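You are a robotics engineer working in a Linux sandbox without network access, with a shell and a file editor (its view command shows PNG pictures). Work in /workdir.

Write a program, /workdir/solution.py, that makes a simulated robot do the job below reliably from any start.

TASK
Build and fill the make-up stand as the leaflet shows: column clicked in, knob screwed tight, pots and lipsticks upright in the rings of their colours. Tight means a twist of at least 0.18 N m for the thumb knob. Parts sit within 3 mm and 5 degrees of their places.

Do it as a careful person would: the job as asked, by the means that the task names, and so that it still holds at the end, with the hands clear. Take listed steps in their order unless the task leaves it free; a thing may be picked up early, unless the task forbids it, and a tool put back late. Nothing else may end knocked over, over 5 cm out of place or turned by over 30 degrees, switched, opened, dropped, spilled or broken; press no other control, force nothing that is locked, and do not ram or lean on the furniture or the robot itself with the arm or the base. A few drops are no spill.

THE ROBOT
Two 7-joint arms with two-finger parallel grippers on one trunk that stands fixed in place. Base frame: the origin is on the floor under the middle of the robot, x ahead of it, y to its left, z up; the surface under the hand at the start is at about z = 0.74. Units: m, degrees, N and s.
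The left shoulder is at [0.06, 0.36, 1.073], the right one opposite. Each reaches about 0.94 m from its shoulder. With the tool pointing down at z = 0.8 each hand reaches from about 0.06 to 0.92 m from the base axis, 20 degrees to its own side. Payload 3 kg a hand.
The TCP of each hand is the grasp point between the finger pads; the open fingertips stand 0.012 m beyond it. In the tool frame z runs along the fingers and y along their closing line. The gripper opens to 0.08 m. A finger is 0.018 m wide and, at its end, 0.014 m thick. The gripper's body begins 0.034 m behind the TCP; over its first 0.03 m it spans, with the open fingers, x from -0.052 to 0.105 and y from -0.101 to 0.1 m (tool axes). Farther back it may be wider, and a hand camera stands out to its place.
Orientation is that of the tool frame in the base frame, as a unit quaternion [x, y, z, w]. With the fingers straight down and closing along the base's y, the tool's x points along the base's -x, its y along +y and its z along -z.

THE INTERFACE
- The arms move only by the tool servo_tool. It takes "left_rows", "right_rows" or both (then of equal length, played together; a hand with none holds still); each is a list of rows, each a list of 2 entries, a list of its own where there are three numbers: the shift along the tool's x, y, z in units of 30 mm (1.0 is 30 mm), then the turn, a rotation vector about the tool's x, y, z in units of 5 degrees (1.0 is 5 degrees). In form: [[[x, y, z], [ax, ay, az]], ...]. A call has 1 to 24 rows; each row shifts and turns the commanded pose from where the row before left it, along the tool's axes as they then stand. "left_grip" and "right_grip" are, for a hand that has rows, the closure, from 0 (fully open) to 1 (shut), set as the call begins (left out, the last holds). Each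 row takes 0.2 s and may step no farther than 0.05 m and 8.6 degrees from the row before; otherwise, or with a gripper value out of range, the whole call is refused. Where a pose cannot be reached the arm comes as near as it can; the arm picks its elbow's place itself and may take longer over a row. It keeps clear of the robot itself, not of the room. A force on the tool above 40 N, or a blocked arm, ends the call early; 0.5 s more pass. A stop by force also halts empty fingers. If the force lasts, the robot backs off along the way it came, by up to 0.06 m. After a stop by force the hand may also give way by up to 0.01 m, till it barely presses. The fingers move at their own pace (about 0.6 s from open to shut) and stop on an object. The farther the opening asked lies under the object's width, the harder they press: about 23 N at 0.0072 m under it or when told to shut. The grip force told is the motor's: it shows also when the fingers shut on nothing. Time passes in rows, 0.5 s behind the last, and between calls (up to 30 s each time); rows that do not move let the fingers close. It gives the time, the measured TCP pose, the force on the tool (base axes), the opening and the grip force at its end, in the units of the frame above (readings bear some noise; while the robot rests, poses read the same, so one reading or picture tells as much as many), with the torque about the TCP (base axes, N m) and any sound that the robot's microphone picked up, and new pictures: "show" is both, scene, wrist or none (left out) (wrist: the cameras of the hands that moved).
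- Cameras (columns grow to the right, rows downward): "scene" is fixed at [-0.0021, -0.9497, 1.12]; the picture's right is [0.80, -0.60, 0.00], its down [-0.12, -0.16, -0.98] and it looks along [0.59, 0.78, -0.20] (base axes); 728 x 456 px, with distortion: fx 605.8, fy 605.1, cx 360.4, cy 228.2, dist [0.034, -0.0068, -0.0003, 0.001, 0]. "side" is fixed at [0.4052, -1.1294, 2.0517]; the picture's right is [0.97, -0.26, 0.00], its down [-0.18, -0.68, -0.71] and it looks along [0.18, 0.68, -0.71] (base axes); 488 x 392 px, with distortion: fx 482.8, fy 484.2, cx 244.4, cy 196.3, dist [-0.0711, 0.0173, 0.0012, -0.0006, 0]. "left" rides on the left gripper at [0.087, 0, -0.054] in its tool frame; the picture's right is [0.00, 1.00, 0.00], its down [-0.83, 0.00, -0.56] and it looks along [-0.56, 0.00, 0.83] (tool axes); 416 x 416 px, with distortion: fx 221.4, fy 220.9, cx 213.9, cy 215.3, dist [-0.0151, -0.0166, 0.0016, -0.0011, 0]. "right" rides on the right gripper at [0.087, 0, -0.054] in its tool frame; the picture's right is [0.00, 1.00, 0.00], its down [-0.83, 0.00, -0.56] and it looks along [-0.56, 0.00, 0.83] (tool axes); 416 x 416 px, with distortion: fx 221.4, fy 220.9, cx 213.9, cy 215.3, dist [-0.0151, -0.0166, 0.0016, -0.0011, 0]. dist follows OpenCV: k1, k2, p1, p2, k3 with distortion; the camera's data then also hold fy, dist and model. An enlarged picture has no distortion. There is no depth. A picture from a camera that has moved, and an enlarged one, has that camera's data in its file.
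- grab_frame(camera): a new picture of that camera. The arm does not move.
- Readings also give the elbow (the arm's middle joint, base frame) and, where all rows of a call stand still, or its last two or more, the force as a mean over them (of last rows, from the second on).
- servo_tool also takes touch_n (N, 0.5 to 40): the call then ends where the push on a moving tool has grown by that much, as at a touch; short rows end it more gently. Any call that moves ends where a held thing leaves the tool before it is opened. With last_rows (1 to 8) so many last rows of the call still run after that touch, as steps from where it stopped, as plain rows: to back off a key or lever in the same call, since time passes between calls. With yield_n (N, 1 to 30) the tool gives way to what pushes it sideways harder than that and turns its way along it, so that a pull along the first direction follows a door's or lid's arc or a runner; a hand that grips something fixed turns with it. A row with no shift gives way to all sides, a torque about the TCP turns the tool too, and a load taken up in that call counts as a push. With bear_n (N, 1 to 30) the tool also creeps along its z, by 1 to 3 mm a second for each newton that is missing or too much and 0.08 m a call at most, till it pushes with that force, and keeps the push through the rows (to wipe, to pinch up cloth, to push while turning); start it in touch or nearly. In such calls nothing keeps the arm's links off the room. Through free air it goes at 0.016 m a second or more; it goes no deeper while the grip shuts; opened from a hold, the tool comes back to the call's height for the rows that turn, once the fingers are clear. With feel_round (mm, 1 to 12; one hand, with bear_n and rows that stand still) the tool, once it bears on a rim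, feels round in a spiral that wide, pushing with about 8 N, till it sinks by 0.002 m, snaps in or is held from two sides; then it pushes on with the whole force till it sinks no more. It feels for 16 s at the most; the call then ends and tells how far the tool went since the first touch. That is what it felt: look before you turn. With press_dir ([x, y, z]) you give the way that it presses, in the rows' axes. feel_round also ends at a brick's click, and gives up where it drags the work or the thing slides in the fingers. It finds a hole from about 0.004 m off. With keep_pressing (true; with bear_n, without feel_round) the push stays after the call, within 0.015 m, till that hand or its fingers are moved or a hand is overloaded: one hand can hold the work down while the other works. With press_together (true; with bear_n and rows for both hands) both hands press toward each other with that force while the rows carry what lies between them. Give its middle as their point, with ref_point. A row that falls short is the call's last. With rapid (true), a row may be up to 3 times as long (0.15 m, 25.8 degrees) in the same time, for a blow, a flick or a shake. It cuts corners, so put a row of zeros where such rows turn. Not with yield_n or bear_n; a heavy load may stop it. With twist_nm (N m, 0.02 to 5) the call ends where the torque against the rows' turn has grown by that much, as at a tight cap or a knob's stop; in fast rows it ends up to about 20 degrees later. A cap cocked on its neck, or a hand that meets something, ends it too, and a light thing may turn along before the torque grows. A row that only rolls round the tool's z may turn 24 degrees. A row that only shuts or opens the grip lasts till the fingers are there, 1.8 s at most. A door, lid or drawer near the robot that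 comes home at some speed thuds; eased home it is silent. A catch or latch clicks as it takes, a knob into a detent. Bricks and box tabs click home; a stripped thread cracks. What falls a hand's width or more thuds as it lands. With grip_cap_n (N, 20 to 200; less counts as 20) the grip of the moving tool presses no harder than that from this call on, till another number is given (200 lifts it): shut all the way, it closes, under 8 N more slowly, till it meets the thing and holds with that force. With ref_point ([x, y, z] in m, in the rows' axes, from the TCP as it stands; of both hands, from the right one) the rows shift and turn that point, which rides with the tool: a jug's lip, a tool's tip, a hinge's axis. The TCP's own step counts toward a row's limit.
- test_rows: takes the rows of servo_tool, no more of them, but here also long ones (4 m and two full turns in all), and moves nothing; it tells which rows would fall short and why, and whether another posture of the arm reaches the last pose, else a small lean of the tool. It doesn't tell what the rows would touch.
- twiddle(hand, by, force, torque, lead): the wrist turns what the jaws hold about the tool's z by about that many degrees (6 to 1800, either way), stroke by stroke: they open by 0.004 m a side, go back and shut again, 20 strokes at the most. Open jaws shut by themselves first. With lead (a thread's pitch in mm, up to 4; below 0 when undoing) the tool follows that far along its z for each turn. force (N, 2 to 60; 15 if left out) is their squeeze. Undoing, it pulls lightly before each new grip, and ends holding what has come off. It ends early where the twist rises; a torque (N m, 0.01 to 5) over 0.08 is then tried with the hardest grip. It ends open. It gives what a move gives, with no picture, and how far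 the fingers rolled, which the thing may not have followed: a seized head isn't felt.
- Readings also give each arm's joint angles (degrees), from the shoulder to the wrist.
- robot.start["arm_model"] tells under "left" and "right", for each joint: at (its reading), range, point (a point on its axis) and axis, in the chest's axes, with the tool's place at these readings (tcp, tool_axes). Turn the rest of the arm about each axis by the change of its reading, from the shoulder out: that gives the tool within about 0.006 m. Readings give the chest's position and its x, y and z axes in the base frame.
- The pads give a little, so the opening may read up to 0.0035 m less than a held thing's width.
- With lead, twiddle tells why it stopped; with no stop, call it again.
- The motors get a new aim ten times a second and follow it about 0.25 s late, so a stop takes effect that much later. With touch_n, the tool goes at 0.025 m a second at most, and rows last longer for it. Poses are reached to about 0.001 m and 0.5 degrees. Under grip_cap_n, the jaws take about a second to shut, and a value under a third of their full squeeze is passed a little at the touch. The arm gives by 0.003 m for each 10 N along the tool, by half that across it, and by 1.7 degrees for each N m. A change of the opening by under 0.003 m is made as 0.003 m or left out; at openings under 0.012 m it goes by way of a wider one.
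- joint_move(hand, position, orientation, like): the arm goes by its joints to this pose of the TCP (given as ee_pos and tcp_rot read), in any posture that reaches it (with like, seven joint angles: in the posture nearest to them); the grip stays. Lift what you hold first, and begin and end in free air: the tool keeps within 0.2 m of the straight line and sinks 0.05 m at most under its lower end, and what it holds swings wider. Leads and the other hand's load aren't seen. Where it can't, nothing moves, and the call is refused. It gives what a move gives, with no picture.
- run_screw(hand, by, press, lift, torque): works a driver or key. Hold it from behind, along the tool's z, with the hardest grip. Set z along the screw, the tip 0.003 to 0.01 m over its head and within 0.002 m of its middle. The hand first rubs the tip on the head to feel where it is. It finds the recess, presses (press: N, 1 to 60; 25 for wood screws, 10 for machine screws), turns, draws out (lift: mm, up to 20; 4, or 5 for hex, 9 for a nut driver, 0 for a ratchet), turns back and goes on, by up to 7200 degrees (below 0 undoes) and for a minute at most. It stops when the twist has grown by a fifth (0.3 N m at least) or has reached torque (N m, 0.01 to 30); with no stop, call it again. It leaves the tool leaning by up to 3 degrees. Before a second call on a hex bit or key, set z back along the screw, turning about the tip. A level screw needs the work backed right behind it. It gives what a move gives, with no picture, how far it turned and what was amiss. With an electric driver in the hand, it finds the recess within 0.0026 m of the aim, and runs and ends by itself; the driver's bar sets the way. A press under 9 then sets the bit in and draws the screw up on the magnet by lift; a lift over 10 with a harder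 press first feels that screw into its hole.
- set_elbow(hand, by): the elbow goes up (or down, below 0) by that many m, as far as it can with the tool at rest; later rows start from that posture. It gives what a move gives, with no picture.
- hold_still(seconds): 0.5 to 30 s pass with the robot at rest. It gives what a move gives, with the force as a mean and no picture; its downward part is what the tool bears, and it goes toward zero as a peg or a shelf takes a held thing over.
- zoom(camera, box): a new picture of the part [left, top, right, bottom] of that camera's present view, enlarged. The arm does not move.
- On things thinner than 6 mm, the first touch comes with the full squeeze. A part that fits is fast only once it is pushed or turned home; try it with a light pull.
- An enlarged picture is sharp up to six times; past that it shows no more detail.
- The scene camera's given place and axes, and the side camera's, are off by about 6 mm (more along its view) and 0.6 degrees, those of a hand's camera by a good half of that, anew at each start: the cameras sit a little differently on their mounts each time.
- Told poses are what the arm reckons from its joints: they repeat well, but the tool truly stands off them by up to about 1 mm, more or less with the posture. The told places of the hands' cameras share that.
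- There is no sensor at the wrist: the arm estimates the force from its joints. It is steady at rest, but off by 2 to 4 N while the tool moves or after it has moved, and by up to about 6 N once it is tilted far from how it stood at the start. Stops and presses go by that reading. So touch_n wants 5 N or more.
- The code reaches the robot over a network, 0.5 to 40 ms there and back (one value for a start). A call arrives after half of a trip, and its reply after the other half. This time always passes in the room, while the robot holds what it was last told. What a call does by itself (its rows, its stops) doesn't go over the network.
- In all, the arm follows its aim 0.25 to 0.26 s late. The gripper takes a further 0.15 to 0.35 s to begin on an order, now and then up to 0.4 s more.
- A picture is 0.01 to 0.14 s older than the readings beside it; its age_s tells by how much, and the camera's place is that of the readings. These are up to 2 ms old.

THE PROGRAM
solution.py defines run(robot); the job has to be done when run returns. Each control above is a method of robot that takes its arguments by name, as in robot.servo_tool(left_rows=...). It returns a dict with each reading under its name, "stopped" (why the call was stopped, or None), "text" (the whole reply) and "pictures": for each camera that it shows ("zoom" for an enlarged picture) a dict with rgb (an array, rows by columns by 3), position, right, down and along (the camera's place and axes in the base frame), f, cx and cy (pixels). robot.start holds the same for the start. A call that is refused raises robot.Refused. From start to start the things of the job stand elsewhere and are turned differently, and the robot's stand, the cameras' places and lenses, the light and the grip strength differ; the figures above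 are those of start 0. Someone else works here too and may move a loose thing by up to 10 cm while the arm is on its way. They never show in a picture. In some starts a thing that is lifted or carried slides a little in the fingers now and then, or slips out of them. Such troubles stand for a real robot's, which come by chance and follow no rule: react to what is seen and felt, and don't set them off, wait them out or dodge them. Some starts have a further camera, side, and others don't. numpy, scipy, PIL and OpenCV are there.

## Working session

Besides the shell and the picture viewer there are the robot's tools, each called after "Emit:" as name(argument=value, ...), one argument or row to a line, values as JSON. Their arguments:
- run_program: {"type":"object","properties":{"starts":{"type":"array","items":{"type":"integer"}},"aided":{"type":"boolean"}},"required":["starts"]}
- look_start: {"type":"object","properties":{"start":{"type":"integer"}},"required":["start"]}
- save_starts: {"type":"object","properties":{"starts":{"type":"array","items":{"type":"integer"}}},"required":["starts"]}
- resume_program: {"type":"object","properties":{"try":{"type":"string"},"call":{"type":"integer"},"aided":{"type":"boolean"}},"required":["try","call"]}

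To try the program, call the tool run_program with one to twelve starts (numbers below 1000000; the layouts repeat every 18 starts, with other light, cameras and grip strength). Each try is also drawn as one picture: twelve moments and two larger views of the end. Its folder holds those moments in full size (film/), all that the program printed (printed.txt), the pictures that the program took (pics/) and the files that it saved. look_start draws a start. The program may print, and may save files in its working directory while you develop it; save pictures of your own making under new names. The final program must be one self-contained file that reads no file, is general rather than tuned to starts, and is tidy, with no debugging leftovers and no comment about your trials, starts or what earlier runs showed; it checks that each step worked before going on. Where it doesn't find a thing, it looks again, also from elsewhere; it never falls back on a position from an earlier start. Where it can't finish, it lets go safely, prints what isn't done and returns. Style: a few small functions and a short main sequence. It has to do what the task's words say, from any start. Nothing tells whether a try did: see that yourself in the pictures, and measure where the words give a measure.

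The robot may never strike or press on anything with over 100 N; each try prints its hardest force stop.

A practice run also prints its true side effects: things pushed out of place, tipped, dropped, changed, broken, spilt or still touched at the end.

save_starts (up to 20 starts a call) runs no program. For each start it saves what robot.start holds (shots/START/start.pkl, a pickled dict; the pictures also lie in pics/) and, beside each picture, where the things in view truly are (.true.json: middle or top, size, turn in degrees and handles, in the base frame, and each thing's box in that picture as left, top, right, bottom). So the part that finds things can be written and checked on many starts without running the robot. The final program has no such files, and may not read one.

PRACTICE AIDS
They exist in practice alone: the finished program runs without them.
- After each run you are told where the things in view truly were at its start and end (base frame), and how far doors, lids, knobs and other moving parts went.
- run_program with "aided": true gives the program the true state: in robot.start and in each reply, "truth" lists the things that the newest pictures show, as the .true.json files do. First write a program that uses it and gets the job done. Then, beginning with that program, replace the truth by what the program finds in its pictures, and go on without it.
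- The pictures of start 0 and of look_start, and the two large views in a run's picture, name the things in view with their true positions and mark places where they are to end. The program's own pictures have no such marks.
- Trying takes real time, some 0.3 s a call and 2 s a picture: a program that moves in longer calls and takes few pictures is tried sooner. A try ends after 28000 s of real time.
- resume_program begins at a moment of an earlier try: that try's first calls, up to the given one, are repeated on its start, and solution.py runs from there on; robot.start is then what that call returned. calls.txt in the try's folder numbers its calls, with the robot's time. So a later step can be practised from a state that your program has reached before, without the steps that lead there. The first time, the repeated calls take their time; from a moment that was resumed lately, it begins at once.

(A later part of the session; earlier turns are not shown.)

```bash
cd /workdir; cat src/d_hand.py
```

```text
# ---------------------------------------------------------------- the hands

DOWN = pose(pitch=180)
MOUNT = pose((0.087, 0, -0.0535), pitch=-34.2) @ pose(yaw=90)
HOVER = 0.08
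STEEP = -0.55                                      # the upward part of a tool axis that still counts as pointing down
WRIST_REACH, WRIST_TURN, WRIST_RADIUS = 0.7165, 150, 0.055


def hand_boxes(width):
    """The hand's bulk as ranges of x, y and z in mm. Each box has a twin at negative y."""
    y = width / MM / 2
    return np.array([[(-9, 9), (y, y + 14), (-8, 12)], [(-10, 10), (y + 6, y + 21), (-16, -8)],
                     [(-11, 11), (y + 6, y + 27), (-35, -16)], [(-21, 21), (0, 102), (-104, -35)],
                     [(-52, -21), (0, 18), (-82, -39)], [(70, 105), (0, 14), (-82, -45)],
                     [(21, 70), (0, 6), (-104, -74)], [(-48, 48), (0, 80), (-260, -104)]])


@cache
def hand_points(width):
    return np.vstack([box(x, np.linspace(*y, 3) * side, z) for x, y, z in hand_boxes(width) for side in (1, -1)])


def pad_edges(width):
    edges = np.array([[(8.5, 10.3, 7.5), (8.5, 10.3, -4.7)], [(7.5, 8.85, -5.7), (-7.5, 8.85, -5.7)],
                      [(7.5, 3.8, 11), (7.5, 8.8, 11)], [(-8.5, 7.8, -5.7), (-8.5, 2.8, -5.7)]]) * MM
    edges[..., 1] += width / 2
    return Kind('pads', [Solid(e, 'black', False) for e in [*edges, *(edges * [1, -1, 1])[:, ::-1]]])


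def standoff(tool):
    """Where a hand can rise and sink freely: with one finger under the part, that is farther back."""
    return tool @ pose((0, 0, -0.03 * (abs(tool[2, 1]) > 0.8)))


class Hand:
    def __init__(self, robot, side, scene):
        self.robot, self.side, self.scene = robot, side, scene
        self.sign = 1 if side == 'left' else -1
        self.shoulder = np.array([0.06, 0.36 * self.sign, 1.073])
        self.mount, self.gain, self.sounds = MOUNT, 1.0, ''
        self.load, self.hold = None, None          # what it holds, and the tool's pose in that
        self.origin, self.held_width = None, 0     # the tool's pose and the opening when it took hold
        self.read(robot.start)

    def read(self, reply):
        self.pose = pose(reply[self.side + '_ee_pos'])
        self.pose[:3, :3] = Rotation.from_quat(reply[self.side + '_tcp_rot']).as_matrix()
        self.width, self.twist = reply[self.side + '_grip_width'], reply[self.side + '_wrist_torque'][2]
        self.joints, self.elbow = np.array(reply[self.side + '_joint angles']), reply[self.side + '_elbow']
        if self.load:
            self.load.pose = self.pose @ inv(self.hold)
        return reply

    def wrists(self, tools):
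        """For tool poses, ever better estimates of the wrist's place and the forearm's direction, with the elbow up."""
        z = tools[..., :3, 2]
        flange = tools[..., :3, 3] - 0.207 * z
        forearm, link, estimates = unit((flange - self.shoulder) * [1, 1, 0]), 0, []
        for _ in range(6):
            link = unit(link + 2 * (forearm - (forearm * z).sum(-1, keepdims=True) * z))
            arm = flange - 0.088 * link - self.shoulder
            reach = norm(arm, axis=-1)
            slope = (np.arcsin(arm[..., 2] / reach) - np.radians(12.1)
                     - np.arccos(np.minimum((reach ** 2 + 0.0476) / (0.7856 * reach), 1)))[..., None]
            forearm = unit(arm * [1, 1, 0]) * np.cos(slope) + np.sin(slope) * [0, 0, 1]
            estimates.append((self.shoulder + arm, forearm, np.cross(z, link)))
        return estimates

    def reach(self, tools):
        return norm(self.wrists(tools)[-1][0] - self.shoulder, axis=-1)

    def balls(self, tools):
        """For tool poses, the middles of some balls that fill the forearm and the wrist, wherever that may swivel."""
        return np.stack([wrist + out * side - back * forearm for wrist, forearm, side in self.wrists(tools)[1::2]
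                         for out, back in ((0, 0), (0.085, 0), (0.05, 0.08), (0, 0.16))], -2)

    def yaw(self, tools):
        """For tool poses, the middle of the hand's range about the vertical, and its turn from there."""
        R = tools @ DOWN
        middle = heading(tools[..., :3, 3] - self.shoulder) - 45 * self.sign
        return middle, wrapped(np.degrees(np.arctan2(R[..., 1, 0] - R[..., 0, 1], R[..., 0, 0] + R[..., 1, 1])) - middle)

    def strain(self, tools):
        """How awkward tool poses are for this arm; infinite where it can't take them."""
        reach, turn = self.reach(tools), abs(self.yaw(tools)[1])
        cost = (np.maximum(reach - 0.69, 0) / 0.01) ** 2 + np.maximum(turn - 120, 0) / 20
        steep, on_edge = tools[..., 2, 2] < STEEP, abs(tools[..., 2, 1]) > 0.95
        return np.where((reach < WRIST_REACH) & (turn < np.where(steep, WRIST_TURN, 28 * on_edge)), cost, np.inf)

    def within_reach(self, tool):
        while self.reach(tool) > WRIST_REACH - 0.01:
            tool = pose(2 * MM * unit((self.shoulder - tool[:3, 3]) * [1, 1, 0])) @ tool
        return tool

    def follow(self, poses, **options):
        """Plays a list of close poses. Returns why it stopped early, or None."""
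        steps = [inv(a) @ b for a, b in zip([self.pose] + poses, poses)]
        rows = [[(T[:3, 3] / 0.03).tolist(), (turn_of(T) / 5).tolist()] for T in steps]
        for k in range(0, len(rows), 24):
            reply = self.read(self.robot.servo_tool(**{self.side + '_rows': rows[k:k + 24]}, **options))
            self.sounds += reply['text'] if self.load else ''
            if reply['stopped']:
                return reply['stopped']
        return None

    def move(self, goal, step=0.02, **options):
        return self.follow(steps_between(self.pose, goal, step), **options)

    def settle(self, goal):
        """Goes to a near pose as exactly as the arm can."""
        for _ in range(3):
            stopped = self.move(goal, 0.01)
            self.check_load()
            if stopped:
                raise Trouble(f'the {self.side} hand met something')
            if norm(self.pose[:3, 3] - goal[:3, 3]) < 0.3 * MM:
                break

    def lower(self, goal, beyond=4 * MM, force=7, slowly=5 * MM):
        """Goes down to the goal and a little beyond, until it touches. Returns the height left."""
        if self.pose[2, 3] < goal[2, 3] + slowly + MM or not self.move(raised(goal, slowly), 4 * MM, touch_n=force):
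            self.move(raised(goal, -beyond), 1.3 * MM, touch_n=force)
        return self.pose[2, 3] - goal[2, 3]

    def lift(self, by=HOVER):
        self.follow(steps_between(self.pose, raised(self.pose, by / 4), 5 * MM)
                    + steps_between(raised(self.pose, by / 4), raised(self.pose, by), 0.015))

    def set_width(self, width):
        self.follow([self.pose] * 3, **{self.side + '_grip': float(np.clip(1 - width / OPEN, 0, 1))})

    def straighten(self):
        """Brings the elbow back over the line from shoulder to wrist, and the forearm's roll to its middle."""
        like = self.joints * [1, 1, 0, 1, 0, 0, 1] + [self.joints[2], 0, 0, 0, 0, 50, 0]
        with suppress(self.robot.Refused):
            self.read(self.robot.joint_move(hand=self.side, position=self.pose[:3, 3].tolist(), like=like.tolist(),
                                            orientation=Rotation.from_matrix(self.pose[:3, :3]).as_quat().tolist()))

    def route(self, goal):
        """Poses from here to the goal. The last joint stays inside its range, and a load keeps its lean."""
        start, end = (np.r_[T[:3, 3], sum(self.yaw(T))] for T in (self.pose, goal))
        first, last = (inv(pose(place[:3], place[3])) @ T for place, T in ((start, self.pose), (end, goal)))
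        turn = abs(end[3] - start[3]) + norm(turn_of(inv(first) @ last))
        shares = np.linspace(0, 1, 2 + int(max(norm(end[:3] - start[:3]) / 0.03, turn / 7.5)))
        places = start + shares[:, None] * (end - start)
        return np.array([self.within_reach(pose(p[:3], p[3]) @ between(first, last, s)) for p, s in zip(places, shares)])

    def glide(self, corners):
        stopped = self.follow([T for a, b in zip([self.pose, *corners], corners) for T in steps_between(a, b, 0.035, 8)])
        self.check_load()
        if stopped or norm(self.pose[:3, 3] - corners[-1][:3, 3]) > 0.02:
            raise Trouble(f'the {self.side} hand did not get there')

    def travel(self, goal):
        """Goes up, across over all that stands in the way, and down."""
        route = self.route(goal)
        needs = maximum_filter(route[:, 2, 3] + self.scene.obstacles(self.load).rise(self, route), 3)
        route[:, 2, 3] = np.minimum(np.maximum.accumulate(needs), np.maximum.accumulate(needs[::-1])[::-1])
        route = [self.within_reach(T) for T in route]
        route.append(goal)
        for leg in np.array_split(route, 1 + len(route) // 14):
            if self.elbow[1] > 0.45 or (abs(self.joints[2]) > 20 or abs(self.joints[4]) > 100) and not self.load:
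                self.glide([raised(leg[0], 0.02 * bool(self.load))])
                self.straighten()
            self.glide(leg)

    def park(self):
        rest = pose((0.45, 0.46 * self.sign, 1.08)) @ DOWN
        if norm(self.pose - rest) > 0.05:
            self.travel(rest)

    def check_load(self):
        if self.load and self.width < self.held_width - 2 * MM:
            name, self.load = self.load.kind.name, None
            raise Trouble(f'the {name} has slipped out of the fingers')

    def release(self):
        self.load = None
        self.set_width(self.width + 12 * MM)
        self.move(standoff(self.pose), 5 * MM)
        self.lift()

    def let_go(self):
        """Puts back what the hand still holds, and withdraws it upward."""
        self.follow([self.pose])
        with suppress(Trouble):
            self.check_load()
            if self.load:
                self.travel(raised(self.origin, 0.03))
        if self.load:
            self.lower(raised(self.pose, self.origin[2, 3] - self.pose[2, 3]))
        if self.pose[2, 3] < TABLE + 0.24:
            self.release()
        self.load = None

    def sink(self, goal, play):
        """Lowers the held part into a hole, feeling round where it catches. Returns whether it is down."""
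        for _ in range(2):
            if self.lower(goal, slowly=0.05) < play:
                return True
            self.check_load()
            self.follow([self.pose] * 2, bear_n=8, feel_round=4, press_dir=(-self.pose[2, :3]).tolist())
            goal = raised(self.pose, goal[2, 3] - self.pose[2, 3])
        return self.lower(goal, slowly=0.05) < play

    def click(self):
        for force in (15, 26, 34, 34):
            self.lower(self.pose, 12 * MM, force)
            if 'snap' in self.sounds:
                return
        raise Trouble('the column does not click in')

    def screw(self, height):
        """Runs the held knob down its thread, to that height of the tool, and makes sure it is tight."""
        self.load = None
        for _ in range(5):
            if self.read(self.robot.twiddle(hand=self.side, by=1080, force=20, torque=0.25, lead=1.25))['stopped']:
                break
        self.set_width(0)
        slack = self.twist
        for _ in range(20):
            self.follow([self.pose @ pose(yaw=2)] * 4)
            if self.twist - slack > 0.28 and self.pose[2, 3] < height + 6 * MM:
                return
        raise Trouble('the knob does not get tight')

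    def zoom(self, points=None):
        """A picture that frames the points, or a wide one."""
        frame = [28, 0, 388, 360]
        if points is not None:
            local = apply(inv(self.pose @ self.mount), points)
            uv = (local[:, :2] / np.maximum(local[:, 2:], 0.02) * 221 + 211).clip(0, 416)
            half = np.clip(np.ptp(uv, axis=0).max() / 2 * 1.12 + 12, 35, 208)
            middle = ((uv.min(0) + uv.max(0)) / 2).clip(half, 416 - half)
            frame = [*(middle - half).tolist(), *(middle + half).tolist()]
        return self.robot.zoom(camera=self.side, box=frame)['pictures']['zoom']

    def look(self, points=None):
        bulk = [Solid(box(x, np.array(y) * side, z)) for x, y, z in hand_boxes(self.width)[:3] for side in (1, -1)]
        bulk.append(Solid(box((-21, 21), (-102, 102), (-50, -35))))
        return View(self.zoom(points), self.pose @ self.mount, self.gain, [Thing(Kind('hand', bulk), self.pose)])

    def calibrate(self):
        """Finds how the camera truly sits on the hand, from the finger pads in its picture."""
        views = [View(self.zoom(apply(self.pose, box((-12, 12), (34 * side, 58 * side), (-10, 14)))), MOUNT, 1.0)
                 for side in (1, -1)]
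        trials = [Thing(pad_edges(self.width), pose(at)) for at in box((-4, 4), (-4, 4), (-5, 5))]
        for pads in trials:
            fit([pads], views, 4, 0.05, search=5 * MM)
        best = max(trials, key=lambda pads: fit([pads], views, 4, 0.5, search=1 * MM, frame=MOUNT))
        self.mount = inv(best.pose) @ MOUNT

    def survey(self, count):
        """Views of the stand and of this hand's half of the table, from other places at each count."""
        views, (dx, dy) = [], ((0, 0), (-0.04, -0.04), (0.02, -0.08))[count % 3]
        self.set_width(OPEN)
        for x, y in ((0.66, 0.06), (0.72, 0.25), (0.68, 0.42)):
            self.travel(pose((x + dx, y * self.sign + 0.05 + dy, 1.05)) @ DOWN)
            if not views:
                self.gain = self.gain * self.look().balance()
                views += [self.look(self.scene.outline())] if self.scene.base else []
            views.append(self.look())
        self.park()
        return views
```

```bash
cd /workdir; cat src/e_scene.py
```

```text
# ---------------------------------------------------------------- the scene

@cache
def surface(kind):
    """Points all over a part, close enough that no piece of the hand slips between them."""
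    points = []
    for solid in kind.solids:
        points.append(solid.corners[::1 + len(solid.corners) // 100])
        if solid.planes is not None:
            low, high = solid.corners.min(0), solid.corners.max(0)
            grid = np.array(list(product(*(np.linspace(a, b, 2 * int((b - a) / (16 * MM)) + 3) for a, b in zip(low, high)))))
            points.append(grid[abs(solid.depth_outside(grid) + 3 * MM) < 3.1 * MM])
    return np.vstack(points)


def overlaps(thing, others):
    """Whether a thing would take up room that another one fills."""
    for other in [o for o in others if o.kind not in TRAYS]:
        points = apply(inv(other.pose) @ thing.pose, surface(thing.kind))
        depth = np.min([s.depth_outside(points) for s in other.kind.solids if s.planes is not None], axis=0)
        if (depth < 2 * MM).mean() > 0.06:
            return True
    return False


def clearance(tool, width, cloud):
    """The hand's least distance from a cloud of points."""
    boxes = (hand_boxes(width) * MM).astype(np.float32)
    local = (cloud - tool[:3, 3].astype(np.float32)) @ tool[:3, :3].astype(np.float32)
    local[:, 1] = abs(local[:, 1])
    local = local[(local[:, 2] < 0.025) & (local[:, 1] < 0.115) & (abs(local[:, 0] - 0.026) < 0.092)]
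    return norm(np.maximum(abs(local[:, None] - boxes.mean(2)) - np.ptp(boxes, axis=2) / 2, 0), axis=2).min(initial=1)


class Obstacles:
    """What a hand has to keep clear of: the things, the table top, and the wall at its left end."""

    def __init__(self, things, table, floor, near):
        cloud = np.vstack([[0, 0, 0]] + [apply(t.pose, surface(t.kind)) for t in things]).astype(np.float32)
        self.cloud, self.tree = cloud[norm(cloud[:, :2] - near[:2], axis=1) < 0.25], KDTree(cloud)
        self.front, self.wall, self.floor = table[:, 0].min(), table[:, 1].max() + 0.02, floor - 2 * MM

    def to_furniture(self, points):
        return np.minimum(np.maximum(points[..., 2] - self.floor, self.front - points[..., 0]), self.wall - points[..., 1])

    def gap(self, tool, balls, width):
        """How near hand and wrist come to anything."""
        gap = min(self.to_furniture(apply(tool, hand_points(width))).min(),
                  np.minimum(self.to_furniture(balls), self.tree.query(balls, distance_upper_bound=0.07)[0]).min() - WRIST_RADIUS)
        return min(gap, clearance(tool, width, self.cloud)) if gap > 0 else gap

    def best_place(self, hand, places, hold, opening):
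        """Of several poses of a part, the one that suits a hold best, and what that costs."""
        tools = places @ hold
        costs, balls, best = hand.strain(tools), hand.balls(tools), (np.inf, places[0])
        for k in np.argsort(costs):
            if costs[k] < best[0] and (gap := self.gap(tools[k], balls[k], opening)) > 2.5 * MM:
                best = min(best, (costs[k] + (max(12 * MM - gap, 0) / (4 * MM)) ** 2, places[k]), key=lambda pair: pair[0])
        return best

    def rise(self, hand, tools):
        """How far each tool pose has to rise for hand, wrist and load to pass well over everything."""
        relief = np.full(Survey.GRID.shape[:2], TABLE + (0.08 if hand.load else 0.22))
        np.maximum.at(relief, Survey.cells(self.tree.data), self.tree.data[:, 2])
        relief = maximum_filter(relief, 33) + 0.02
        bulk = np.vstack([hand_points(round(hand.width, 2))] + ([apply(inv(hand.hold), surface(hand.load.kind))] if hand.load else []))
        points = np.concatenate([[apply(T, bulk) for T in tools], hand.balls(tools) - [0, 0, WRIST_RADIUS]], axis=1)
        return (relief[Survey.cells(points)] - points[..., 2]).max(1).clip(0)


class Scene:
    """What is where: the loose things, the base, and the seats on it that are filled."""

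    def __init__(self):
        self.loose, self.base, self.filled, self.first_views = [], None, [], []
        self.table = np.ones(Survey.GRID.shape[:2], np.uint8)

    def place(self, seat):
        return self.base.pose @ seat.pose

    def open_seats(self, seats=SEATS):
        return [seat for seat in seats if seat not in self.filled]

    def missing(self, kind):
        return sum(seat.kind is kind for seat in self.open_seats()) - sum(t.kind is kind for t in self.loose)

    def things(self, but=None):
        built = [self.base] + [Thing(seat.kind, self.place(seat)) for seat in self.filled if seat is not but]
        return [t for t in built + self.loose if t and t is not but]

    def marks(self):
        """The parts by which the stand is measured."""
        built = [t for t in self.things() if t not in self.loose]
        return [t for t in built if t.kind is DECK] or [t for t in built if t.kind in (BASE, COLUMN)]

    def outline(self):
        return np.vstack([t.corners() for t in self.things() if t not in self.loose])

    def floor(self, point):
        """The height of the table or tray at a point."""
        in_tray = any((abs(apply(inv(t.pose), point)) < t.kind.solids[0].corners.max(0))[:2].all()
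                      for t in self.loose if t.kind in TRAYS)
        return TRAY if in_tray else TABLE

    def obstacles(self, but, near=np.zeros(3)):
        return Obstacles(self.things(but), Survey.GRID[self.table > 0], self.floor(near), near)

    def room(self, but, area):
        """For each cell of an area, how far it is to the nearest thing or edge."""
        free = area.copy()
        for thing in self.things(but):
            cv2.fillConvexPoly(free, cv2.convexHull(np.int32(Survey.cells(thing.corners())[::-1]).T.copy()), 0)
        return cv2.distanceTransform(free, cv2.DIST_L2, 5) * Survey.CELL

    def merit(self, thing, match, views):
        """How believable a find is. A divider can't stand on the bare table, or lie where such an outline was at first."""
        merit = match + 0.4 * shown(thing, views, self.things())
        if thing.kind is not DIVIDER:
            return merit - 0.08 * (thing.pose[2, 2] < 0.9)
        if abs(thing.pose[2, 2]) > 0.9:
            return merit - 0.5 * (thing.pose[2, 3] < (TABLE + TRAY) / 2)
        return merit - 0.6 * fit([replace(thing)], self.first_views, 0.5, 0, search=2 * MM)

    def resting(self, survey, kind, count):
        """Finds of a kind that stand or lie level on the table or a tray, with their merits."""
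        for rest in kind.rests:
            for score, T in survey.guesses(kind, raised(rest, (TABLE + TRAY) / 2), 4 * count + 2):
                floor = TABLE if kind in TRAYS else self.floor(apply(T, kind.middle()))
                thing = Thing(kind, raised(T, floor - (TABLE + TRAY) / 2))
                if score > 0.1 and not overlaps(thing, self.things()):
                    match = identify(thing, survey.views, self.things())
                    yield from [(self.merit(thing, match, survey.views), thing)] * bool(match > SEEN)

    def fit_freely(self, thing, views):
        """Fits a thing that may lean any way. Returns its match, or 0 where it can't be."""
        others = self.things(thing)
        for shift, turn in ((12, 25), (4, 8)):
            match = fit([thing], views, shift, turn, others, 1.3 * shift * MM)
        return match * (match > SEEN and thing.corners()[:, 2].min() > TABLE - 4 * MM and not overlaps(thing, others))

    def fallen(self, survey, kind):
        """Finds of a kind that lie anyhow, on or against other things, with their merits."""
        strays = survey.without(self.things())
        guesses = [guess for rest in kind.rests for height in (5, 20, 35, 55, 85, 110, 125)
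                   for guess in strays.guesses(kind, raised(rest, TABLE + height * MM), 1)]
        for _, T in sorted(guesses, key=lambda guess: -guess[0])[:3]:
            middle = pose(apply(T, kind.middle()))
            for yaw, lean in [(0, 0), *product((0, 90, 180, 270), (25,)), *product((45, 135, 225, 315), (50,))]:
                thing = Thing(kind, middle @ pose(yaw=yaw, pitch=lean) @ pose(yaw=-yaw) @ inv(middle) @ T)
                if match := self.fit_freely(thing, survey.views):
                    yield self.merit(thing, match, survey.views) - 0.1, thing

    def adopt(self, finds, count, least=LIKELY):
        """Adds the best finds to the loose things, up to a count. Returns how many are still missing."""
        for merit, thing in sorted(finds, key=lambda find: -find[0]):
            if count and merit > least and not overlaps(thing, self.loose):
                self.loose.append(thing)
                count -= 1
        return count

    def find(self, survey, kind, count, anyhow=False, finds=()):
        """Adds up to so many loose things of a kind, from those that the survey shows and the finds given."""
        finds = [*finds, *self.resting(survey, kind, count)] if count > 0 else []
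        count = self.adopt(finds, count, SURE)
        while count > 0 and anyhow:
            finds += self.fallen(survey, kind)
            if self.adopt(finds, 1):
                break
            count -= 1
        self.adopt(finds, count)
        for view in survey.views + self.first_views:
            view.maps.clear()

    def refit(self, thing, views):
        """Fits a loose thing where it is expected; if that is poor, in every way in which it can rest or lean there."""
        kind, middle, others = thing.kind, thing.middle(), self.things(thing)
        trials = [(identify(thing, views, others), 0, thing.pose)]
        for rest in kind.rests if trials[0][0] < 0.5 else []:
            for T in [pose(yaw=yaw) @ rest for yaw in range(0, 180 if kind.has_heading(rest) else 1, 20)]:
                thing.pose = pose((*(middle - apply(T, kind.middle()))[:2], self.floor(middle))) @ T
                trials.append((identify(thing, views, others, 12 * MM), 0.1, thing.pose))
                trials.append((self.fit_freely(thing, views), 0.22, thing.pose))
        match, _, thing.pose = max(trials, key=lambda trial: trial[0] - trial[1])
        return match

    def fit_stand(self, views, search=6 * MM):
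        marks = self.marks()
        others = [t for t in self.things() if not any(t.kind is m.kind for m in marks) or t in self.loose]
        base = inv(marks[0].pose) @ self.base.pose
        match = fit(marks, views, (4, 4, 1), (0, 0, 4), others, search)
        self.base.pose = marks[0].pose @ base
        return match

    def find_stand(self, survey):
        """Finds the stand where it was last seen, or else wherever the survey shows it."""
        self.base = self.base or Thing(BASE, pose((0, 0, TABLE)) @ BASE.rests[0])
        last = self.base.pose
        if self.fit_stand(survey.views, 12 * MM) > 0.5:
            return
        mark, trials = self.marks()[0], []
        for T in [last] + [T for _, T in survey.guesses(mark.kind, pose((0, 0, mark.pose[2, 3])), 3)]:
            like = min(T @ BASE.likes, key=lambda T: norm(T[:2, :2] - last[:2, :2]))
            self.base.pose = raised(like, TABLE + BASE_FLOOR * MM - T[2, 3])
            trials.append((self.fit_stand(survey.views, 10 * MM), self.base.pose))
        match, self.base.pose = max(trials, key=lambda trial: trial[0])
        if match < SEEN:
            raise Trouble('the stand is not to be seen')

    def inspect(self, seat, views):
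        """Fits a part in or on its seat. Returns it, its match (0 if it isn't there) and whether it is right down."""
        home, others, trials = Thing(seat.kind, self.place(seat)), self.things(seat), []
        for height, slack in ((0, 0), (0, 4), (8, 4), (16, 4)):
            thing = Thing(seat.kind, raised(home.pose, height * MM))
            match = fit([thing], views, (0.7, 0.7, slack), (2, 2, 0), others, 5 * MM) - slack / 80 - 0.1 * bool(height)
            rise = (thing.corners() - home.corners())[:, 2].max()
            trials += [(match, rise, thing)] * bool(rise > -3 * MM)
        match, rise, thing = max(trials, key=lambda trial: trial[0])
        there = match * shown(thing, views, others) > 0.2
        return thing, match * there, there and rise < 5 * MM

    def check_seats(self, stage, views):
        """Sees which seats of a step are filled. Yields as finds the parts that are not right down or not yet fast."""
        for seat in stage:
            thing, match, down = self.inspect(seat, views)
            self.filled = [s for s in self.filled if s is not seat]
            if down and seat.kind not in (COLUMN, KNOB):
                self.filled.append(seat)
            elif match:
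                yield self.merit(thing, match, views), thing

    def update(self, survey):
        self.loose, self.table, self.first_views = [], survey.table, self.first_views or survey.views
        stage = next(stage for stage in STAGES if self.open_seats(stage))
        for kind in (*TRAYS, LEAFLET):
            self.find(survey, kind, 1)
        self.find_stand(survey)
        finds = list(self.check_seats(stage, survey.views))
        for kind in (DECK, COLUMN, KNOB, *POTS.values(), *STICKS.values(), DIVIDER):
            anyhow = survey.views is not self.first_views and any(seat.kind is kind for seat in stage)
            self.find(survey, kind, self.missing(kind), anyhow, [find for find in finds if find[1].kind is kind])


# ---------------------------------------------------------------- the choice of holds

@cache
def grips_of(kind):
    """Those grips in which the open hand stays clear of the part itself."""
    return [g for g in kind.grips if clearance(g.approach, g.opening, surface(kind)) > 2 * MM]


@dataclass
class Plan:
    cost: float
    hand: Hand
    thing: Thing
    grip: Grip
    start: np.ndarray                              # the pose of the thing in which the grip is meant
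    goal: np.ndarray = None

    def landing(self, obstacles, hold):
        """The cost of putting the thing at its goal with a hold, and the best of its like poses there."""
        return obstacles.best_place(self.hand, self.goal @ self.thing.kind.likes, hold, self.grip.width + 12 * MM)


class Planner:
    def __init__(self, scene, hands):
        self.scene, self.hands, self.mishaps = scene, hands, Counter()

    def pickups(self, thing, rough=False):
        """The ways in which a hand can take a thing, cheapest first."""
        obstacles, plans = self.scene.obstacles(thing, thing.middle()), []
        for hand, grip in product(self.hands, [g for g in grips_of(thing.kind) if rough or not g.rough]):
            cost, start = obstacles.best_place(hand, thing.pose @ thing.kind.likes, grip.approach, grip.opening)
            if np.isfinite(cost):
                plans.append(Plan(cost + grip.cost + 3 * self.mishaps[grip], hand, thing, grip, start))
        return sorted(plans, key=lambda plan: plan.cost)

    def complete(self, pickups, goal):
        """The cheapest of the pickups with which the thing can also be put at the goal, or None."""
        best, obstacles = None, pickups and self.scene.obstacles(pickups[0].thing, goal[:3, 3])
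        for plan in pickups:
            if best and plan.cost > best.cost:
                break
            plan = replace(plan, goal=goal)
            plan.cost += plan.landing(obstacles, plan.grip.hold)[0]
            if plan.cost < (best.cost if best else np.inf):
                best = plan
        return best

    def free_places(self, thing, rest):
        """The poses in which a thing could rest on the bare table, and the cost of their narrowness.

        A flat divider has to overhang the front edge, where the fingers can take it by its faces.
        """
        area, spots = self.scene.table, Survey.GRID[::10, ::10].reshape(-1, 2)
        front, wall = Survey.GRID[area > 0][:, 0].min(), Survey.GRID[area > 0][:, 1].max()
        spots = spots[(-0.5 < spots[:, 1]) & (spots[:, 1] < wall - 0.16)]
        yaws = range(0, 360, 20) if thing.kind.has_heading(rest) else [0]
        if thing.kind is DIVIDER:
            area, spots, yaws = np.ones_like(area), [(front + 0.01, y) for y in np.arange(-0.4, 0.4, 0.01)], (-105, -90, -75)
        room, turned = self.scene.room(thing, area), [pose((0, 0, TABLE), yaw) @ rest for yaw in yaws]
        gaps = np.array([room[Survey.cells(np.array(spots)[:, None] + apply(T, surface(thing.kind)[::4])[:, :2])].min(1)
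                         for T in turned])
        places = np.array([pose((*spots[j], 0)) @ turned[i] for i, j in np.argwhere(gaps > 0.02)]).reshape(-1, 4, 4)
        return places, 60 * np.maximum(0.07 - gaps[gaps > 0.02], 0)

    def staging(self, thing, goal, twice=False):
        """A plan that puts a thing down on the bare table, from where it can be taken for the goal; or None.

        With twice, it is enough that the thing can be put down once more from there.
        """
        kind, start, plans = thing.kind, thing.pose, []
        rest = kind.rests[int(twice and start[2, 2] < 0.9 and not kind.has_heading(pose()))]
        pickups = [p for p in self.pickups(thing, rough=True) if (rest @ spun(4) @ p.grip.hold)[:, 2, 2].min() < STEEP][:60]
        places, narrow = self.free_places(thing, rest)
        if not pickups or not len(places):
            return None
        obstacles, likes = self.scene.obstacles(thing, goal[:3, 3]), places[:, None] @ kind.likes[::1 + len(kind.likes) // 24]
        onward = [Plan(g.cost, hand, thing, g, None, goal) for hand in self.hands for g in grips_of(kind) if twice or not g.rough]
        onward = onward if twice else [replace(p, cost=p.cost + p.landing(obstacles, p.grip.hold)[0]) for p in onward]
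        guess = narrow + sum(np.min([p.cost + p.hand.strain(likes @ p.grip.hold).min(1) for p in options], axis=0)
                             for options in (pickups, onward))
        order = np.argsort(guess)[:np.isfinite(guess).sum()]
        for k in order[:140:7] if twice else order[:200]:
            firsts = [self.complete(pickups, places[k] @ pose(yaw=yaw)) for yaw in ((0, 90) if kind is COLUMN else (0,))]
            thing.pose = places[k]
            second = any(firsts) and (self.staging(thing, goal) if twice else self.complete(self.pickups(thing), goal))
            thing.pose = start
            plans += [replace(first, cost=first.cost + second.cost + narrow[k]) for first in firsts if first and second]
            if len(plans) >= (4 if twice else 12):
                break
        return min(plans, key=lambda plan: plan.cost, default=None)
```

```bash
cd /workdir; cat src/f_job.py
```

```text
# ---------------------------------------------------------------- the job

BASE_YAW = 57                                      # at this turn the left hand reaches all four grooves
PATIENCE = 9                                       # how often it tries again at any one part


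class Job:
    def __init__(self, robot):
        self.scene, self.surveys, self.grip = Scene(), 0, None
        self.hands = [Hand(robot, side, self.scene) for side in ('left', 'right')]
        self.planner = Planner(self.scene, self.hands)
        for hand in self.hands:
            hand.calibrate()

    def use(self, hand):
        for other in self.hands:
            if other is not hand:
                other.park()
        return hand

    def survey(self):
        """Finds the stand and all that is not built in yet. Where a part is missing, it adds views from elsewhere."""
        views = []
        for _ in range(2):
            views += [view for hand in self.hands for view in self.use(hand).survey(self.surveys)]
            self.surveys += 1
            self.scene.update(Survey(views))
            if not any(self.scene.missing(seat.kind) for seat in SEATS):
                break

    def recover(self):
        self.planner.mishaps[self.grip] += 1
        self.grip = None
        for hand in self.hands:
            hand.let_go()

    def measure(self, hand, thing):
        """Measures a resting thing from where the hand is."""
        if self.scene.refit(thing, [hand.look(thing.corners())]) < SEEN:
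            raise Trouble(f'the {thing.kind.name} is not where it was')

    def measure_stand(self, hand, *also):
        """Measures the stand from where the hand is. Returns the view, which also shows the other things named."""
        view = hand.look(np.vstack([t.corners() for t in [*self.scene.marks(), *also]]))
        if all(self.scene.fit_stand([view], search * MM) < SEEN for search in (6, 15)):
            raise Trouble('the stand is not where it was')
        return view

    def measure_load(self, hand, swing=0, turns=(0,)):
        """Measures how the held part sits between the fingers. It may have slid down, or swung by so many degrees."""
        load = hand.load
        hand.check_load()
        view, others, trials = hand.look(load.corners()), self.scene.things(load), []
        shifts = [(drop, 0) for drop in (0, 4, 8, 12, 16)] + [(0, swing / 2), (0, swing)] * bool(swing)
        for yaw, (drop, slip) in product(turns, shifts):
            trial = Thing(load.kind, raised(load.pose, -drop * MM) @ pose(yaw=yaw))
            match = fit([trial], [view], (0.7 + slip / 4, 0.3, 1.5 + slip / 2), (0.5, 0.5 + slip, 0.5), others,
                        (3 + 1.5 * slip) * MM, hand.pose)
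            trials.append((match - 0.12 * bool(drop) - 0.04 * bool(yaw) - slip / 200, trial.pose))
        match, T = max(trials, key=lambda trial: trial[0])
        if match < SEEN / 2:
            raise Trouble(f'the {load.kind.name} has shifted in the fingers')
        load.pose, hand.hold = T, inv(T) @ hand.pose

    def approach(self, plan):
        """Goes over a part and measures it. Returns whether it lies much as the plan has it."""
        hand, thing, before = self.use(plan.hand), plan.thing, plan.thing.pose
        self.grip = plan.grip
        hand.set_width(plan.grip.opening)
        hand.travel(raised(standoff(plan.start @ plan.grip.approach), HOVER))
        self.measure(hand, thing)
        plan.start = thing.pose @ inv(before) @ plan.start
        return norm(turn_of(inv(before) @ thing.pose)) < 10

    def grasp(self, plan):
        hand, thing, grip = plan.hand, plan.thing, plan.grip
        tool = plan.start @ grip.approach
        hand.move(raised(standoff(tool), HOVER * 0.75))
        beyond = 2 * MM * (grip.rough and thing.kind is DIVIDER)
        if hand.lower(standoff(tool), beyond) > (5 if grip.rough else 2.5) * MM:
            raise Trouble(f'something is in the way to the {thing.kind.name}')
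        if norm(standoff(tool) - tool) and hand.move(tool, 2 * MM, touch_n=7):
            raise Trouble(f'the fingers do not get round the {thing.kind.name}')
        hand.set_width(0)
        if not max(grip.width - 3.5 * MM, MM) < hand.width < grip.width + (22 if grip.rough else 1.5) * MM:
            raise Trouble(f'the fingers missed the {thing.kind.name}')
        hand.load, hand.hold, hand.origin = thing, grip.hold, hand.pose
        hand.held_width, hand.sounds = min(hand.width, grip.width), ''

    def take(self, plan):
        """Picks a part up. The column, and any part that lay aslant, may swing between the fingers."""
        hand, aslant = plan.hand, abs(plan.thing.pose[2, :3]).max() < 0.999
        self.grasp(plan)
        hand.lift()
        hand.check_load()
        if not plan.grip.rough and (aslant or plan.thing.kind is COLUMN):
            self.measure_load(hand, 8, (0, 90) if plan.thing.kind is COLUMN else (0,))

    def landing(self, plan):
        """The turn, among its like poses, in which the held part can be put at its goal."""
        cost, end = plan.landing(self.scene.obstacles(plan.thing, plan.goal[:3, 3]), plan.hand.hold)
        if not np.isfinite(cost):
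            raise Trouble(f'the {plan.thing.kind.name} sits badly in the hand')
        return inv(plan.goal) @ end

    def draw_base(self):
        """Slides the empty base by its rim to where both hands can work on it."""
        scene, base = self.scene, self.scene.base
        spots = Survey.GRID[scene.room(base, scene.table) > BASE_RADIUS * MM + 0.012]
        if scene.filled or self.surveys > 4 or not len(spots):
            return
        far = np.max([norm(spots - hand.shoulder[:2], axis=1) for hand in self.hands], axis=0)
        turn = (BASE_YAW - heading(base.pose[:3, 0]) + 45) % 90 - 45
        there = pose((*spots[far.argmin()], base.pose[2, 3]), heading(base.pose[:3, 0]) + turn)
        way, obstacles = there[:3, 3] - base.pose[:3, 3], scene.obstacles(base, there[:3, 3])
        plans = self.planner.pickups(base) if norm(way) > 0.03 or abs(turn) > 12 else []
        for plan in sorted(plans, key=lambda p: p.cost + 10 * abs(unit(way) @ (p.start @ p.grip.hold)[:3, 0])):
            hand, goal = plan.hand, there @ inv(base.pose) @ plan.start
            if obstacles.best_place(hand, goal[None], plan.grip.hold, plan.grip.opening)[0] < 6 and self.approach(plan):
                self.grasp(plan)
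                stopped = hand.move(goal @ inv(plan.start) @ hand.pose, 6 * MM)
                hand.release()
                self.measure_stand(hand)
                if stopped or norm((base.pose - there)[:2, 3]) > 0.03:
                    raise Trouble('the base did not slide all the way')
                return

    def nudge(self, thing):
        """Draws one end of a lying part nearer, with the shut fingertips pressed on its top."""
        ends = apply(thing.pose, box([0], [0], (14, thing.kind.solids[0].corners[:, 2].max() / MM - 14)))
        hand, end = min(product(self.hands, ends), key=lambda pair: norm(pair[0].shoulder - pair[1]))
        bearing, obstacles = heading(hand.shoulder - end), self.scene.obstacles(thing, end)
        stroke, above = pose(polar(0.03, bearing, -1 * MM)), (*end[:2], thing.corners()[:, 2].max() + 15 * MM)
        tools = [pose(above, bearing + swing, 180 + lean) for swing in (0, 15, -15) for lean in (20, 30, 35, 40, 45)]
        costs = [hand.strain(tool) + obstacles.best_place(hand, stroke[None], tool, 0)[0] for tool in tools]
        tool, before = tools[np.argmin(costs)], thing.middle()
        if abs(thing.pose[2, 2]) > 0.5 or min(costs) == np.inf:
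            raise Trouble(f'the {thing.kind.name} is out of reach')
        self.use(hand).set_width(0)
        hand.travel(raised(tool, 0.05))
        self.measure(hand, thing)
        hand.lower(pose(thing.middle() - before) @ tool, 6 * MM, 9)
        hand.move(stroke @ hand.pose, 3 * MM)
        hand.lift()
        self.survey()
        if any(norm(other.middle() - before) < 3 * MM for other in self.scene.loose):
            raise Trouble(f'the {thing.kind.name} does not come nearer')

    def restage(self, thing, seat):
        """Brings a part to a free spot from which it can be taken in the way its seat needs."""
        goal = self.scene.place(seat)
        plan = self.planner.staging(thing, goal) or self.planner.staging(thing, goal, twice=True)
        if not plan:
            self.nudge(thing)
        elif self.approach(plan):
            self.take(plan)
            hand, place = plan.hand, plan.goal @ self.landing(plan)
            hand.travel(raised(place @ hand.hold, 0.03))
            if not (thing.kind.has_heading(place) or plan.grip.slant):
                self.measure_load(hand, 8)
            hand.lower(place @ hand.hold, slowly=0.015)
            hand.release()
            thing.pose = place
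            if plan.grip.skew:
                self.survey()

    def align(self, hand, seat, tool):
        """Measures stand and held part from just over the seat."""
        self.measure_stand(hand)
        hand.settle(tool(seat.depth + 18 * MM))
        self.measure_load(hand, 3 * (seat.kind is COLUMN))
        if seat.kind is not DECK:
            self.measure_stand(hand)

    def slot(self, hand, tool, yaw):
        """Slides a divider down the column's groove. To pass inside the rim, its foot leans on the groove's back."""
        def at(height, out, lean):
            return tool(height * MM, pose((-52 * MM, 0, 0), yaw) @ pose(((12 + out) * MM, 0, 0), pitch=lean) @ pose((40 * MM, 0, 0)))

        hand.settle(at(COLUMN_TOP + 6, 2, 0))
        for *place, step, force in ((76, 2, 0, 1.5, 7), (52, 2, 0, 4, 10), (38, -1.5, 3, 2.5, 14), (9, -2.5, 3, 1.5, 14)):
            if hand.move(at(*place), step * MM, touch_n=force):
                break
        return hand.pose[2, 3] < at(14, -2.5, 3)[2, 3] and hand.lower(at(0, -2, 1), slowly=0.02) < 3 * MM

    def insert(self, plan, seat):
        """Takes a part and puts it in its seat, steering by the hand's camera and by touch."""
        def tool(height=0.0, offset=pose()):
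            return raised(scene.place(seat) @ offset @ turn, height) @ hand.hold

        hand, scene, aside = plan.hand, self.scene, pose((-0.08 if seat.kind is DECK else 0, 0, 0))
        self.take(plan)
        turn = self.landing(plan)
        hand.travel(tool(seat.depth + 0.03) @ aside)
        for attempt, yaw in enumerate((0, 0, 1.2, -1.2)):
            self.align(hand, seat, tool)
            if seat.kind is not DIVIDER:
                hand.settle(tool(seat.depth + 2 * MM))
            if self.slot(hand, tool, yaw) if seat.kind is DIVIDER else hand.sink(tool(), seat.play):
                break
            self.measure_load(hand, 3 * (seat.kind is COLUMN))
            if plan.thing.corners()[:, 2].max() < Thing(seat.kind, scene.place(seat)).corners()[:, 2].max() + seat.play:
                break
            hand.lift(tool(seat.depth + 0.03)[2, 3] - hand.pose[2, 3])
            if seat.kind is COLUMN and attempt == 1:                   # its oblong foot may lie the other way
                hand.hold = pose(yaw=90) @ hand.hold
                turn = self.landing(plan)
                hand.travel(tool(seat.depth + 0.03))
            hand.settle(tool(seat.depth + 0.03) @ aside)
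        else:
            raise Trouble(f'the {seat.kind.name} does not go in')
        hand.check_load()

    def build_in(self, plan, seat):
        """Brings a part to its seat, unless it only has to be made fast there, and lets it go."""
        hand, place = plan.hand, self.scene.place(seat)
        if seat.kind in (COLUMN, KNOB) and norm((plan.thing.pose - place)[:3, 3]) < 0.012:
            self.grasp(plan)
        else:
            self.insert(plan, seat)
        if seat.kind is COLUMN:
            hand.click()
        if seat.kind is KNOB:
            hand.screw((place @ hand.hold)[2, 3])
        hand.release()
        self.scene.loose.remove(plan.thing)
        self.scene.filled.append(seat)

    def confirm(self, hand, seat):
        """Checks from above that a part that was let go sits right down in its seat."""
        view = self.measure_stand(hand, Thing(seat.kind, self.scene.place(seat)))
        if not self.scene.inspect(seat, [view])[2]:
            self.scene.filled.remove(seat)
            raise Trouble(f'the {seat.kind.name} is not in its seat')

    def fill(self, stage):
        """Fits the parts of one step of the leaflet, the easiest first."""
        scene, planner = self.scene, self.planner
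        for _ in range(3 * len(stage) + 5):
            seats = scene.open_seats(stage)
            if not seats:
                return
            parts = [t for t in scene.loose if any(t.kind is seat.kind for seat in seats)]
            if not parts:
                raise Trouble(f'the {seats[0].kind.name} is not to be seen')
            plans = [(plan, seat) for thing in parts for pickups in [planner.pickups(thing)] for seat in seats
                     if seat.kind is thing.kind and (plan := planner.complete(pickups, scene.place(seat)))]
            plan, seat = min(plans, key=lambda pair: pair[0].cost, default=(None, None))
            if not plan:
                self.restage(parts[0], next(seat for seat in seats if seat.kind is parts[0].kind))
            elif self.approach(plan):
                self.build_in(plan, seat)
                if len(stage) > 1:
                    self.confirm(plan.hand, seat)
        raise Trouble(f'the {seats[0].kind.name} cannot be taken as its seat needs')


def run(robot):
    job, troubles = Job(robot), Counter()
    while job.scene.open_seats() and max(troubles.values(), default=0) < PATIENCE:
        try:
            job.survey()
            job.draw_base()
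            for stage in STAGES:
                job.fill(stage)
        except (Trouble, robot.Refused) as trouble:
            print(f'Looking again: {trouble}.')
            troubles[len(job.scene.filled)] += 1
            job.recover()
    for hand in job.hands:
        with suppress(Trouble):
            hand.park()
    left = ', '.join(seat.kind.name for seat in job.scene.open_seats())
    print(f'Not done: {left}.' if left else 'The stand is built and filled.')
```

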